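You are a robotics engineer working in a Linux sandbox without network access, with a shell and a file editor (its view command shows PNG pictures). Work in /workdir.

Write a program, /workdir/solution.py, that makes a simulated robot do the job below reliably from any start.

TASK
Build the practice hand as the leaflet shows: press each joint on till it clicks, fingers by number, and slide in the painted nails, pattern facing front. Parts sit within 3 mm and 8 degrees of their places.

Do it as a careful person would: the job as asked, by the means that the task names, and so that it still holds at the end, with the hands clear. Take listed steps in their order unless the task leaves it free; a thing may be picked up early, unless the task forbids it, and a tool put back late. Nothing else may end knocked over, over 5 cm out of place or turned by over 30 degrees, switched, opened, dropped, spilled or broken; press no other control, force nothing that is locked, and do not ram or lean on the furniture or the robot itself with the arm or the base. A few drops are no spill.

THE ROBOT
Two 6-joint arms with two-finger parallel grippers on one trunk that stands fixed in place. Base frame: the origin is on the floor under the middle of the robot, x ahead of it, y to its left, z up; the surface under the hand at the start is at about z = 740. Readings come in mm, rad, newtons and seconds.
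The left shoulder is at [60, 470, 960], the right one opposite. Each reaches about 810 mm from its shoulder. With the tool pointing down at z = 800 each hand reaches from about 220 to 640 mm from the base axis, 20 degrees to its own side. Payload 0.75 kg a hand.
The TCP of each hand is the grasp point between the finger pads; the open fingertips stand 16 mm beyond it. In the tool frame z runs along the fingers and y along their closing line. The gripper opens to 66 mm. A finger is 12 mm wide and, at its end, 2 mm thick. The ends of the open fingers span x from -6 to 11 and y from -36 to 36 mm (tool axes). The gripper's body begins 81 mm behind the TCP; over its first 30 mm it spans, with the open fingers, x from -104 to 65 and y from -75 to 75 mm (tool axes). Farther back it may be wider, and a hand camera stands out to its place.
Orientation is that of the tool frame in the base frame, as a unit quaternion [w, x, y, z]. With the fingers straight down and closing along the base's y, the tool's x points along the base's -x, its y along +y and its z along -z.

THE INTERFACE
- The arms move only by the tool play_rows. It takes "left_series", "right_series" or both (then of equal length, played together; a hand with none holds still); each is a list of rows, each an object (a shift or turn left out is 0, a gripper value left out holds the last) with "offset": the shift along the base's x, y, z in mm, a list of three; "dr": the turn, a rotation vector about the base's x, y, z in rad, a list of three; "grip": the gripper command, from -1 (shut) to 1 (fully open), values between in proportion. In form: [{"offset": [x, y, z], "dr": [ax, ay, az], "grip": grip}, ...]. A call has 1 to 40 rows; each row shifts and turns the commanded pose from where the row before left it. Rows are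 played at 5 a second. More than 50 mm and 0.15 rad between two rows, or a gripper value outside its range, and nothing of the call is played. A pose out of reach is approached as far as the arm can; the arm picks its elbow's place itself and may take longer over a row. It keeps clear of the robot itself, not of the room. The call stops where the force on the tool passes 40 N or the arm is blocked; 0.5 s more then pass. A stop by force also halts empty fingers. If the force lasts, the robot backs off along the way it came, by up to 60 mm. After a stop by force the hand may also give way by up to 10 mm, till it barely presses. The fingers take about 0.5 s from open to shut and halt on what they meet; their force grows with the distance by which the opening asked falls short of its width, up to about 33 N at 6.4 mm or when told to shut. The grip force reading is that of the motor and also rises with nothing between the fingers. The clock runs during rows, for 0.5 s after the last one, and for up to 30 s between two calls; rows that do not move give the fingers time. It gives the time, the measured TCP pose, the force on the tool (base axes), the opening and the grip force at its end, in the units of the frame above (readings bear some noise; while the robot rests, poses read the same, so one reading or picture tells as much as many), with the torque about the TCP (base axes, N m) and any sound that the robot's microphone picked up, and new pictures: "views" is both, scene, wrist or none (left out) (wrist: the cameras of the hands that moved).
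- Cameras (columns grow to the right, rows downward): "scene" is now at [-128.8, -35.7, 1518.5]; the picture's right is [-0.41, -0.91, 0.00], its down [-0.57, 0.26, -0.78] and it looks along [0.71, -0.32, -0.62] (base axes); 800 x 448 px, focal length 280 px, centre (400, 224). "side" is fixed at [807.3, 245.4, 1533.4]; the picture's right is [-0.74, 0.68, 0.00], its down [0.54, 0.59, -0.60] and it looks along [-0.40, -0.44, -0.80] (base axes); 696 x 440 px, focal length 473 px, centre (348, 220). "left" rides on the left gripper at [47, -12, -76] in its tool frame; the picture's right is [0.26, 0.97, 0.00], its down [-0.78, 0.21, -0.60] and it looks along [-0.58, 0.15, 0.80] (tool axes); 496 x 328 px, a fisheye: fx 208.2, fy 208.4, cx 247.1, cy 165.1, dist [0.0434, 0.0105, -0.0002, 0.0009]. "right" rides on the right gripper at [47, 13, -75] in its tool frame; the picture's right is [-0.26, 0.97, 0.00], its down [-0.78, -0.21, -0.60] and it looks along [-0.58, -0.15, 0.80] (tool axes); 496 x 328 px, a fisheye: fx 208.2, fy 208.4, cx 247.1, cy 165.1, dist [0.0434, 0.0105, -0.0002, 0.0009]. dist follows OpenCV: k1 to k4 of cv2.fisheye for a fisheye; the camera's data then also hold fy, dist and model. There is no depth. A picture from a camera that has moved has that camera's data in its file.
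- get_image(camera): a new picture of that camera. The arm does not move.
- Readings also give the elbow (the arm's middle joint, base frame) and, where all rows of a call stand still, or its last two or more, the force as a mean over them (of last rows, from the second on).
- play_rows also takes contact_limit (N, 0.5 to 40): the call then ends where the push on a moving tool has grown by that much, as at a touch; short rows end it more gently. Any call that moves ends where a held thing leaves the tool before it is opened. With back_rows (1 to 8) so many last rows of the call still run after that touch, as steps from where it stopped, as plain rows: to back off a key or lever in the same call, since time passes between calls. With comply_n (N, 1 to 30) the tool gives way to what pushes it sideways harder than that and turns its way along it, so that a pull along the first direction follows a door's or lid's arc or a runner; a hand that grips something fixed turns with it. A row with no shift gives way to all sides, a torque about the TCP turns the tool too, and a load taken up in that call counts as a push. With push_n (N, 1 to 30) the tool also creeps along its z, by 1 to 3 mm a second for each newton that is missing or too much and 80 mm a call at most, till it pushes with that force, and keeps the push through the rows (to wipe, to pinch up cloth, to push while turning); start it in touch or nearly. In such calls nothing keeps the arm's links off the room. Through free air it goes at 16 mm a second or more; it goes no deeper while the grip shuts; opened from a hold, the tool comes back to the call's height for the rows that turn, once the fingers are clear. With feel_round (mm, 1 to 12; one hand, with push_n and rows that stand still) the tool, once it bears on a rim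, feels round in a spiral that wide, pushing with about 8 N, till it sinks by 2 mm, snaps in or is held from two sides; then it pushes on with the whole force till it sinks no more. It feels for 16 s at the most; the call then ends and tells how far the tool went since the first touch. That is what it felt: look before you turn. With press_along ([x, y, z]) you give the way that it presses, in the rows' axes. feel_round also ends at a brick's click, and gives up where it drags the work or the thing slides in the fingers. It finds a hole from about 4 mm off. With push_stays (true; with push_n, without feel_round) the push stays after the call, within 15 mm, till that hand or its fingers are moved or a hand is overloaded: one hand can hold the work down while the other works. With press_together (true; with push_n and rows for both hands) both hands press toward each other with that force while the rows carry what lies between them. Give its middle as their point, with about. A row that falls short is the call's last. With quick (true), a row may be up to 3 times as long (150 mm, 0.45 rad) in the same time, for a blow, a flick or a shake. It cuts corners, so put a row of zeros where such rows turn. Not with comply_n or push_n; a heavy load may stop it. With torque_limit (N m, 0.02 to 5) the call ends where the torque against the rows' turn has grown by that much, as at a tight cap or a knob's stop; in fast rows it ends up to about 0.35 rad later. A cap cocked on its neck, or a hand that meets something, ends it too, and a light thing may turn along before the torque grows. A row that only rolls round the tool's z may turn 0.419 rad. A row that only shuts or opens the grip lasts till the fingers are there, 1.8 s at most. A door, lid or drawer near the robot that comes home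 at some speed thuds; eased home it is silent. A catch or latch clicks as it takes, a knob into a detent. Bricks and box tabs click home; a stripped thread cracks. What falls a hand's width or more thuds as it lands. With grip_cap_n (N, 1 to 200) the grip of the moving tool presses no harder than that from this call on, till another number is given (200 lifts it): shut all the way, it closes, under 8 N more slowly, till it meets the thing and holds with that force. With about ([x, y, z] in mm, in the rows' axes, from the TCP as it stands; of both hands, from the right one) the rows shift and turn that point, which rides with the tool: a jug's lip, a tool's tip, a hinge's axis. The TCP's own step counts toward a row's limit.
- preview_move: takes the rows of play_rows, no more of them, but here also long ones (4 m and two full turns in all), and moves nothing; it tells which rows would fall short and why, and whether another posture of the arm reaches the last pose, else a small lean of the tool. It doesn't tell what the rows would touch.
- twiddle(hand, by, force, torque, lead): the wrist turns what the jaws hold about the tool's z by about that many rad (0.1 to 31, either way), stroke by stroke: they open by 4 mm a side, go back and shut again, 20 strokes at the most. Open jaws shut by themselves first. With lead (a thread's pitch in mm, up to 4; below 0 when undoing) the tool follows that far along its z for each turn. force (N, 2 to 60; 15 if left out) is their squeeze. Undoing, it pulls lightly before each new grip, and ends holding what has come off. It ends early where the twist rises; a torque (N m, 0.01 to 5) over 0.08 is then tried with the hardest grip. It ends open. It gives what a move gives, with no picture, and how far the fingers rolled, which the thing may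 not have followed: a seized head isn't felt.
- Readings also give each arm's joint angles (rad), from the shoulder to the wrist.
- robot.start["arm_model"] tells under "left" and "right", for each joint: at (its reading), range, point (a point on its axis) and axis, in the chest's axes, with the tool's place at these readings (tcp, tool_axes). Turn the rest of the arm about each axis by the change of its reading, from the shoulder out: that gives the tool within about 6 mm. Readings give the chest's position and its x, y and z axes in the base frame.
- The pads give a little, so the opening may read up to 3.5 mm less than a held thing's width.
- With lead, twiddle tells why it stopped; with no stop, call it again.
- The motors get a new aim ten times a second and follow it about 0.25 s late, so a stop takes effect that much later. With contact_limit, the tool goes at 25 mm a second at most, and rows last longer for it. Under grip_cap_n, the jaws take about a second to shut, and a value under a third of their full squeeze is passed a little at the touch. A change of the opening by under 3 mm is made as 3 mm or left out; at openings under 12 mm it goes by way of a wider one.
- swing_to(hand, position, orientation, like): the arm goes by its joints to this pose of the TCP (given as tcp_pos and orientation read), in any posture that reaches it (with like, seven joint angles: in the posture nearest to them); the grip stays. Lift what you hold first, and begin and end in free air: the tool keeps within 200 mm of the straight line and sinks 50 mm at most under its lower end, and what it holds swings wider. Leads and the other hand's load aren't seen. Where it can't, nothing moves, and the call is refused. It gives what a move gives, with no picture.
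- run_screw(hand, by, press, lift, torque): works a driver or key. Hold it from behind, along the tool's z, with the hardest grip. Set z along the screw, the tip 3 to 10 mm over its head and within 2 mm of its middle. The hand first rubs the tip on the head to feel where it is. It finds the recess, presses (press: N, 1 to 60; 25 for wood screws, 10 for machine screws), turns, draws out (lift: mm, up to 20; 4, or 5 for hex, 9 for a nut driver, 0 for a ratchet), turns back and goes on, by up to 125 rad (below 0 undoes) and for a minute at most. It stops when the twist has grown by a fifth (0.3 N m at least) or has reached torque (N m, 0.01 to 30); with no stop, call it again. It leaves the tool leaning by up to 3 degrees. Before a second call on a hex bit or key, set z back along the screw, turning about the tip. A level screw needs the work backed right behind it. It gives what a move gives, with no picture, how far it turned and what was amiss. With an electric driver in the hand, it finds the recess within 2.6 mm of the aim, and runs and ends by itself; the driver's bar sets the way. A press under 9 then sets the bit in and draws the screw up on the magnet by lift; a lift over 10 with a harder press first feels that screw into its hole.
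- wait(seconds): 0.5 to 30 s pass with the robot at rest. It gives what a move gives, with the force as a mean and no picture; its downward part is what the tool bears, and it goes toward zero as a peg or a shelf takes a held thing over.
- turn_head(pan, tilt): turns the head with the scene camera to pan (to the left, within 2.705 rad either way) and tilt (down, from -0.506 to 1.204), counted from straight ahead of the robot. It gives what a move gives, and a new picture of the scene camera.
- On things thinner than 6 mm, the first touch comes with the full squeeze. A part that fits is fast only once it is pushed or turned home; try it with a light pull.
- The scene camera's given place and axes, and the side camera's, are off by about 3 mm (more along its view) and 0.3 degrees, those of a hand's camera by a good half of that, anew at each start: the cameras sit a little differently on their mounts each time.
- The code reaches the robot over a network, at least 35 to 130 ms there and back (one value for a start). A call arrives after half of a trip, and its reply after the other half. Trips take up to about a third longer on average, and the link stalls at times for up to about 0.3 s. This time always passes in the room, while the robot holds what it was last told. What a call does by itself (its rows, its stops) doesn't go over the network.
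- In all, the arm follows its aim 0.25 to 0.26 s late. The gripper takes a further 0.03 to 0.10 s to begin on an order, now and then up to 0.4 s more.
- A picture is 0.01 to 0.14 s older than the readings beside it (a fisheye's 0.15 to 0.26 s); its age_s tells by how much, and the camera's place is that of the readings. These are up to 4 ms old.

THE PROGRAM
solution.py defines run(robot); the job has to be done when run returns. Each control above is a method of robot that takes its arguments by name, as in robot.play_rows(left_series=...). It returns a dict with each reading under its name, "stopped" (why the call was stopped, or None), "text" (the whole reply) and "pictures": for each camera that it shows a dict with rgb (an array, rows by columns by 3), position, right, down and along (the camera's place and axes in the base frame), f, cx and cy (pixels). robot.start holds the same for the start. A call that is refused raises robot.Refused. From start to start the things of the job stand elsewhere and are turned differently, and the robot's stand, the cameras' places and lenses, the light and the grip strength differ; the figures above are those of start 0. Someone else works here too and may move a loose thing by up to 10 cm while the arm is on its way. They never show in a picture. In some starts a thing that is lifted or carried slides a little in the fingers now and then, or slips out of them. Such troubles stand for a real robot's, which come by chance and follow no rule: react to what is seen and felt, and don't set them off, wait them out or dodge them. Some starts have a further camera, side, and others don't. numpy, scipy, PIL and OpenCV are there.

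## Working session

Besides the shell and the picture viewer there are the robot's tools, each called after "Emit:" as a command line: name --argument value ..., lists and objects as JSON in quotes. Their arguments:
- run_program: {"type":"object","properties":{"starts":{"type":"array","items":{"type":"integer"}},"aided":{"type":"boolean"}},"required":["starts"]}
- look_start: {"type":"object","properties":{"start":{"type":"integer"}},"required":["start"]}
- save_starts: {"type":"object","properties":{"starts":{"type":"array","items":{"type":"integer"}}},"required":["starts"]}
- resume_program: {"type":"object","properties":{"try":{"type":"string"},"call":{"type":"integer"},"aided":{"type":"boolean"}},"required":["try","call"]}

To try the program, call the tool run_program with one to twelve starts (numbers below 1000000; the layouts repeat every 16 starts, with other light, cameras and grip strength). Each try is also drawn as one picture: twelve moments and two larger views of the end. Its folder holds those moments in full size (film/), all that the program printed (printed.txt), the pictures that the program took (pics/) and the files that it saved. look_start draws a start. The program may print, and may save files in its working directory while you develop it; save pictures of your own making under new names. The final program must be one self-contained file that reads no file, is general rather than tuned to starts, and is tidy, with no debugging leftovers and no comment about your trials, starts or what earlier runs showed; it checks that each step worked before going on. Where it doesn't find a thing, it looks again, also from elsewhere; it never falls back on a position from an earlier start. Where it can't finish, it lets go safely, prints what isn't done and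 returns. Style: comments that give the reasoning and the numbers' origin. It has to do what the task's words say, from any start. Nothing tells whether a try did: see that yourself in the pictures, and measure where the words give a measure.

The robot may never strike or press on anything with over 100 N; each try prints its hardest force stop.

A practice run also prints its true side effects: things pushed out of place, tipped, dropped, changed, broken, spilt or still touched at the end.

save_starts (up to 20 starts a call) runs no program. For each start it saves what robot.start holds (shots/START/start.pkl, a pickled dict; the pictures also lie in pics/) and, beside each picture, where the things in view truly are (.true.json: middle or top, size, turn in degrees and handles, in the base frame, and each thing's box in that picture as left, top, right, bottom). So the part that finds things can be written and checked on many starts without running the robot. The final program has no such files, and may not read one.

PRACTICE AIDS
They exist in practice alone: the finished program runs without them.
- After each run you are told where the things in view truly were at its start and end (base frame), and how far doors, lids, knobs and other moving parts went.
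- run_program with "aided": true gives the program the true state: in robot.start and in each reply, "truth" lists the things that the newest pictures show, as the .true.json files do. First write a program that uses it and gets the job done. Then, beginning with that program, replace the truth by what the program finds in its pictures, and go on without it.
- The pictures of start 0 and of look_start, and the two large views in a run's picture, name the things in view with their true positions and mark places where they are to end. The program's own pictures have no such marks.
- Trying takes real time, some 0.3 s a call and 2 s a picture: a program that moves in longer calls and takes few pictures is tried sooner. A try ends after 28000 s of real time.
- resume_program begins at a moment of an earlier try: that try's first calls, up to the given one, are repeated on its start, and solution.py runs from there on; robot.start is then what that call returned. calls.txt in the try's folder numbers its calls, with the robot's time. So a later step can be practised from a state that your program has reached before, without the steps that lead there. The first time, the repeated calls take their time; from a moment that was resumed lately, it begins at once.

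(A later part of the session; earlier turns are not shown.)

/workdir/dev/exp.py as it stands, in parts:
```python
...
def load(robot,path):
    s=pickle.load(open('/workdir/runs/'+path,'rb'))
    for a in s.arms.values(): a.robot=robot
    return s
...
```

View /workdir/v/a.png

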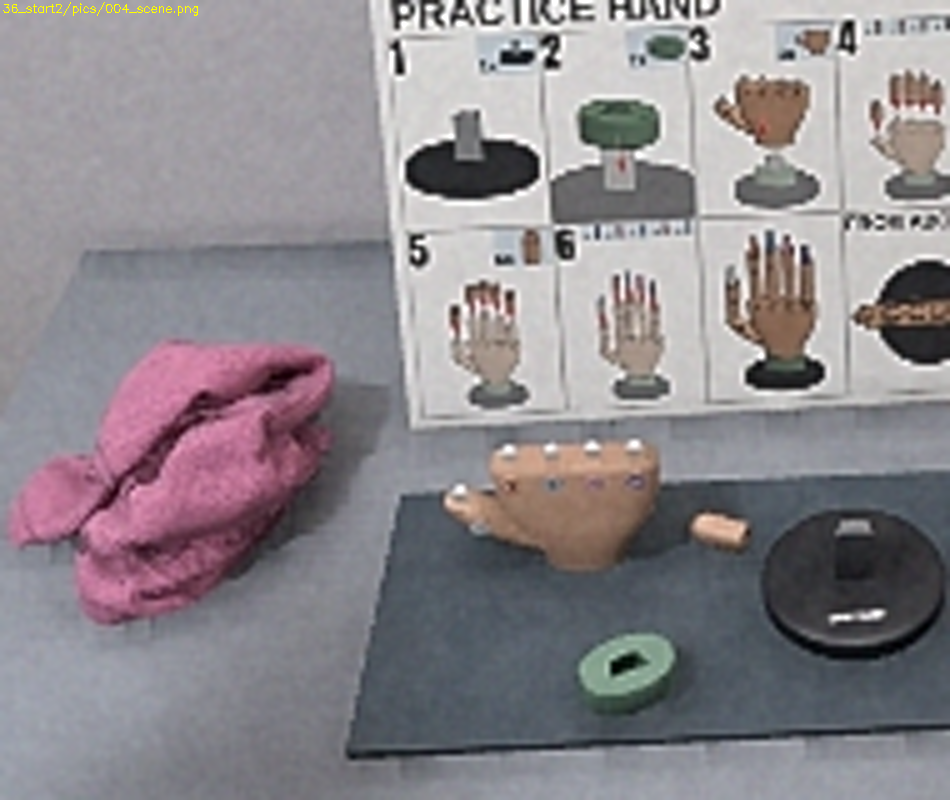

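View /workdir/v/b.png

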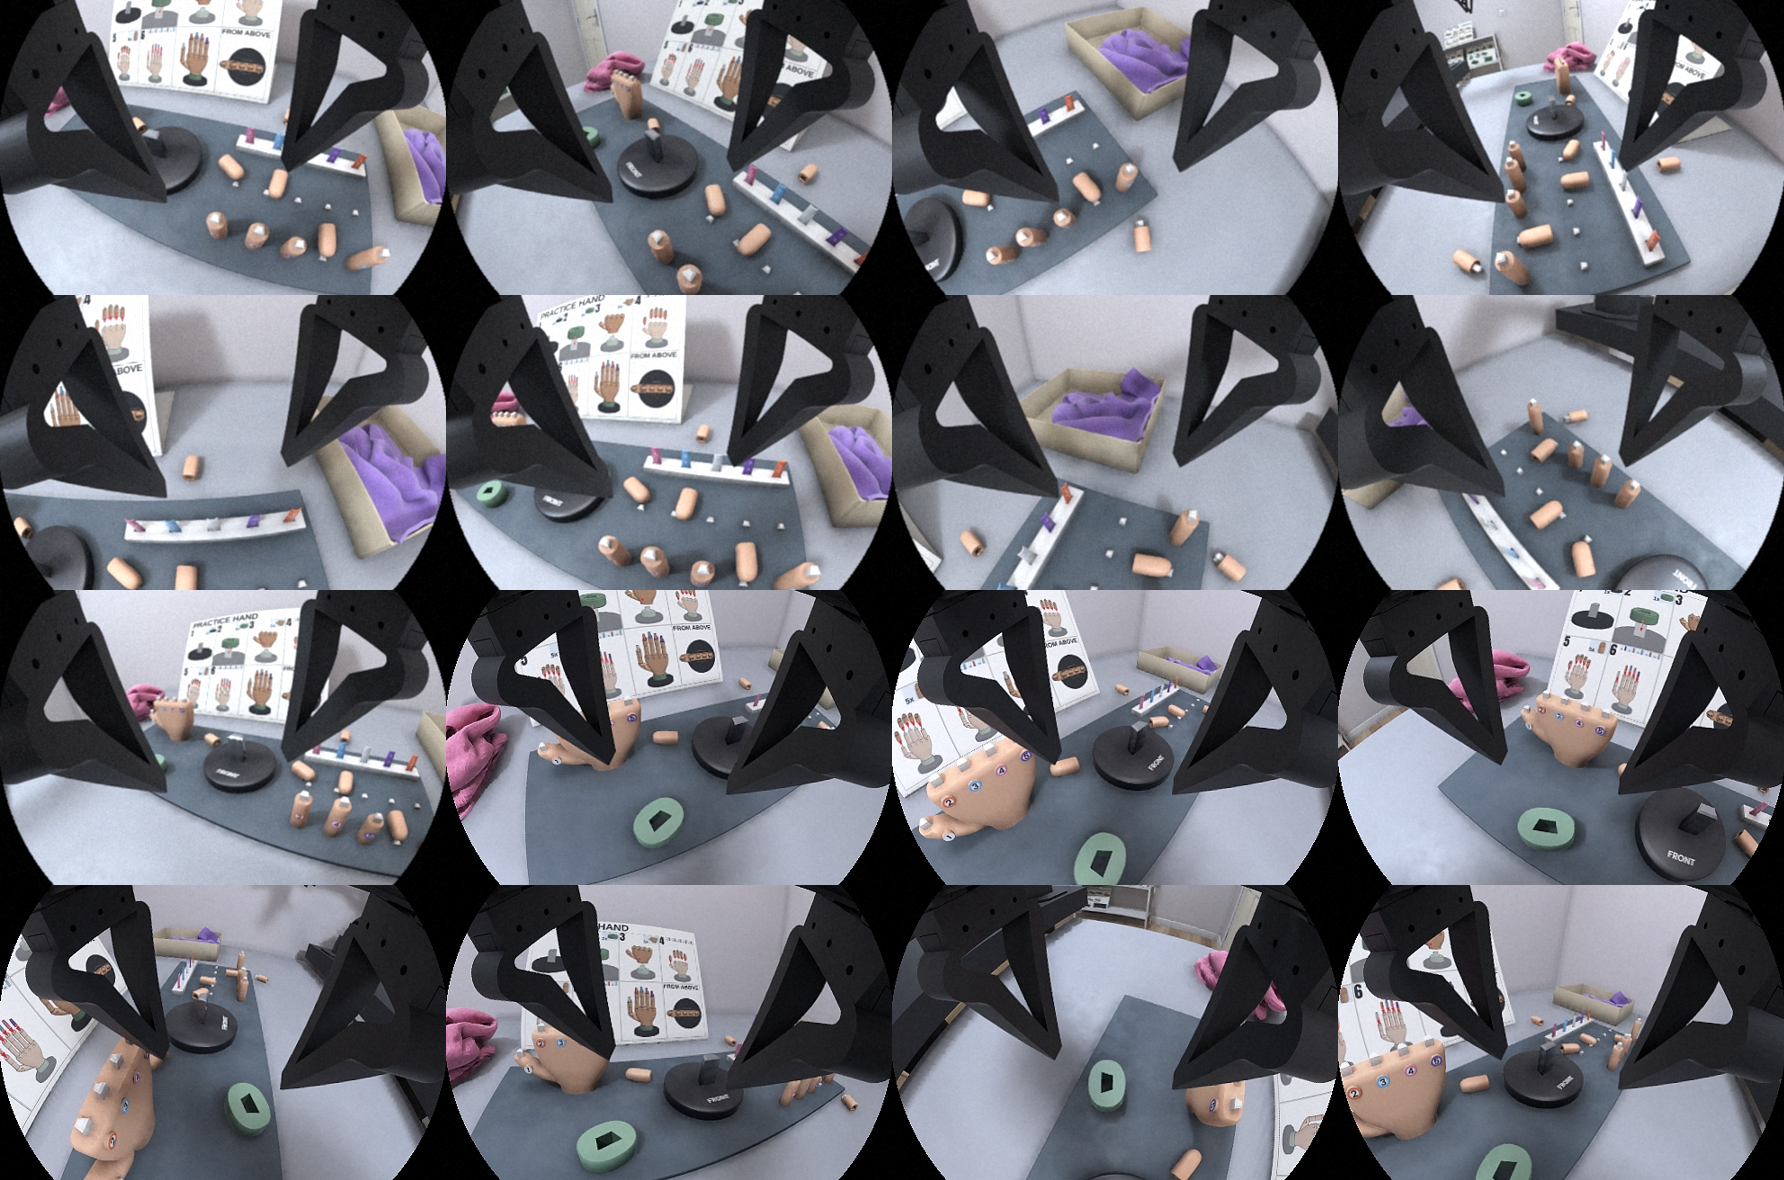

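```bash
cd /workdir && python - <<'E'
import pickle
L=pickle.load(open('runs/034_start4/log.pkl','rb'))
print([ (n,r.get('right_gripper_width'),r.get('right_finger_force')) for n,k,kw,r in L if 'right_gripper_width' in r])
print(L[8][3]['text'])
print([k for k in L[8][3]])
E
grep -rh "TEXT" runs/*/printed.txt | sed 's/\[[0-9]*\]//' | cut -c1-200 | sort | uniq -c | sort -rn | head -30; python -c "import scipy,numpy,cv2,sys;print(scipy.__version__,numpy.__version__,cv2.__version__,sys.version)"
```

```text
[(293, 65.6, 0.0), (294, 65.6, 0.0), (295, 11.2, 0.1), (296, 11.2, 0.1), (297, 11.2, 0.0), (298, 11.2, 0.0), (299, 0.8, 33.4), (300, 0.8, 32.9), (301, 0.8, 33.2), (302, 0.8, 32.9), (303, 0.8, 32.8), (304, 0.8, 33.1), (305, 0.8, 33.2), (306, 0.8, 33.6), (307, 0.8, 32.7), (308, 0.8, 33.0), (309, 0.8, 32.6), (310, 0.8, 33.0), (311, 0.8, 32.8), (312, 0.8, 33.3), (313, 0.8, 33.5), (314, 0.8, 32.7), (315, 0.8, 33.4), (316, 0.8, 32.8), (317, 0.8, 33.1), (318, 0.8, 32.5), (319, 0.8, 33.2)]
time_s: 547.8
left_tcp_pos: [291.1, 471.2, 1055.8]
left_orientation: [0.103, -0.005, 0.995, 0.006]
left_wrist_force: [0.2, -0.9, 0.6]
left_mean force: [0.68, 0.12, -0.02]
left_wrist_torque: [0.03, 0.01, -0.04]
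left_gripper_width: 65.6
left_finger_force: 0.1
left_joint angles: [0.007, -0.564, 0.0, 2.115, -0.014, 1.384, 0.017]
left_elbow: [-50.1, 471.0, 1244.9]
right_tcp_pos: [607.6, -164.8, 815.0]
right_orientation: [-0.287, 0.667, -0.627, -0.281]
right_wrist_force: [5.1, 2.0, -3.5]
right_mean force: [5.02, 1.3, -3.21]
right_wrist_torque: [0.02, -0.14, -0.03]
right_gripper_width: 0.8
right_finger_force: 33.2
right_joint angles: [0.279, 1.066, 0.0, 0.855, 0.895, 1.15, -1.712]
right_elbow: [340.0, -390.0, 1053.0]
right joints allow a turn about the tool's z of: [4.712, -1.222]
chest position: [0.0, 0.0, 959.9]
chest axes: [[1.0, 0.0, 0.0], [0.0, 1.0, 0.0], [0.0, 0.0, 1.0]]
head pan, tilt: [0.124, 1.063]
['stopped', 'text', 'time_s', 'left_tcp_pos', 'left_orientation', 'left_wrist_force', 'left_mean force', 'left_wrist_torque', 'left_gripper_width', 'left_finger_force', 'left_joint angles', 'left_elbow', 'right_tcp_pos', 'right_orientation', 'right_wrist_force', 'right_mean force', 'right_wrist_torque', 'right_gripper_width', 'right_finger_force', 'right_joint angles', 'right_elbow', "right joints allow a turn about the tool's z of", 'chest position', 'chest axes', 'head pan, tilt', 'truth']
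     32     TEXT ['stops so far: 1'] 
     28     TEXT ['taken']
      5     TEXT ['heard: snap']
      4     TEXT ['stopped in row 19 (right hand): the force on the tool changed by as much as was asked; the commanded pose now ']
      2    TEXT ['right hand out of reach, approached as far as the arm can: row 1 (row 1: joint 4 at its end (1 is at the shoulder); short by 1.0 mm and 0.087 rad)']
      2     TEXT ['stopped in row 9 (right hand): the force on the tool changed by as much as was asked; the commanded pose now l']
      2     TEXT ["stopped in row 5 (right hand): the force on the tool changed by as much as was asked; the commanded pose now lies on the row's line, as far along as the tool got"]
      2     TEXT ["stopped in row 3 (right hand): the force on the tool changed by as much as was asked; the commanded pose now lies on the row's line, as far along as the tool got"]
      1    TEXT ['right hand out of reach, approached as far as the arm can: row 7 (row 7: joint 2, 4 at its end (1 is at the shoulder); short by 3.0 mm and 0.07 rad)']
      1    TEXT ['right hand out of reach, approached as far as the arm can: row 5 (row 5: joint 2 at its end (1 is at the shoulder); short by 2.0 mm and 0.105 rad)']
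      1    TEXT ['right hand out of reach, approached as far as the arm can: row 3 (row 3: joint 4 at its end (1 is at the shoulder); short by 1.0 mm and 0.087 rad)']
      1    TEXT ['right hand out of reach, approached as far as the arm can: row 3 (row 3: joint 2 at its end (1 is at the shoulder); short by 1.0 mm and 0.052 rad)']
      1    TEXT ['right hand out of reach, approached as far as the arm can: row 2 (row 2: joint 2 at its end (1 is at the shoulder); short by 7.0 mm and 0.052 rad)']
      1    TEXT ['right hand out of reach, approached as far as the arm can: row 17 (row 17: joint 2 at its end (1 is at the shoulder); short by 20.0 mm and 0.0 rad)']
      1    TEXT ['left hand out of reach, approached as far as the arm can: row 3 (row 3: joint 6 at its end (1 is at the shoulder); short by 22.0 mm and 0.087 rad)']
      1    TEXT ['left hand out of reach, approached as far as the arm can: row 21 (row 21: the arm is stretched; short by 5.0 mm and 0.035 rad)']
      1    TEXT ['left hand out of reach, approached as far as the arm can: row 2 (row 2: joint 6 at its end (1 is at the shoulder); short by 6.0 mm and 0.105 rad)']
      1    TEXT ['left hand out of reach, approached as far as the arm can: row 16 (row 16: joint 6 at its end (1 is at the shoulder); short by 18.0 mm and 0.087 rad)']
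      1    TEXT ['left hand out of reach, approached as far as the arm can: row 1 (row 1: the arm is stretched; short by 6.0 mm and 0.017 rad)']
      1    TEXT ['left hand out of reach, approached as far as the arm can: row 1 (row 1: joint 6 at its end (1 is at the shoulder); short by 3.0 mm and 0.035 rad)']
      1    TEXT ['left hand out of reach, approached as far as the arm can: row 1 (row 1: joint 6 at its end (1 is at the shoulder); short by 1.0 mm and 0.052 rad)']
      1    TEXT ["right hand out of reach, approached as far as the arm can: row 6 (row 6: the arm can't take that pose from this posture; short by 5.0 mm and 0.087 rad)"]
      1    TEXT ["right hand out of reach, approached as far as the arm can: row 22 (row 22: the arm can't take that pose from this posture; short by 7.0 mm and 0.017 rad)"]
      1    TEXT ["left hand out of reach, approached as far as the arm can: row 10 (row 10: the arm can't take that pose from this posture; short by 6.0 mm and 0.105 rad)"]
      1    TEXT ["left hand out of reach, approached as far as the arm can: row 1 (row 1: the arm can't take that pose from this posture; short by 14.0 mm and 0.052 rad)"]
      1     TEXT ['the right tool went since the first touch: [6.1, 3.9, -7.3]', 'stopped in row 13 (right hand): it sank and bears again, or is held from two sides; the commanded pose is now the measured one
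      1     TEXT ['stops so far: 5, the hardest at 54 N'] 
      1     TEXT ['stops so far: 5, the hardest at 54 N', 'stopped in row 4 (right hand): the force on the tool passed its limit at 53 N (the readings are from after the stop); the commanded pose is now the m
      1     TEXT ['stops so far: 4, the hardest at 54 N', 'stopped in row 5 (right hand): the force on the tool passed its limit at 54 N (the readings are from after the stop); the commanded pose is now the m
      1     TEXT ['stops so far: 3, the hardest at 45 N', 'stopped in row 5 (right hand): the force on the tool passed its limit at 45 N (the readings are from after the stop); the commanded pose is now the m
1.16.1 2.3.5 4.12.0 3.13.15 (main, Aug  5 2026, 12:25:43) [GCC 15.3.0]
```

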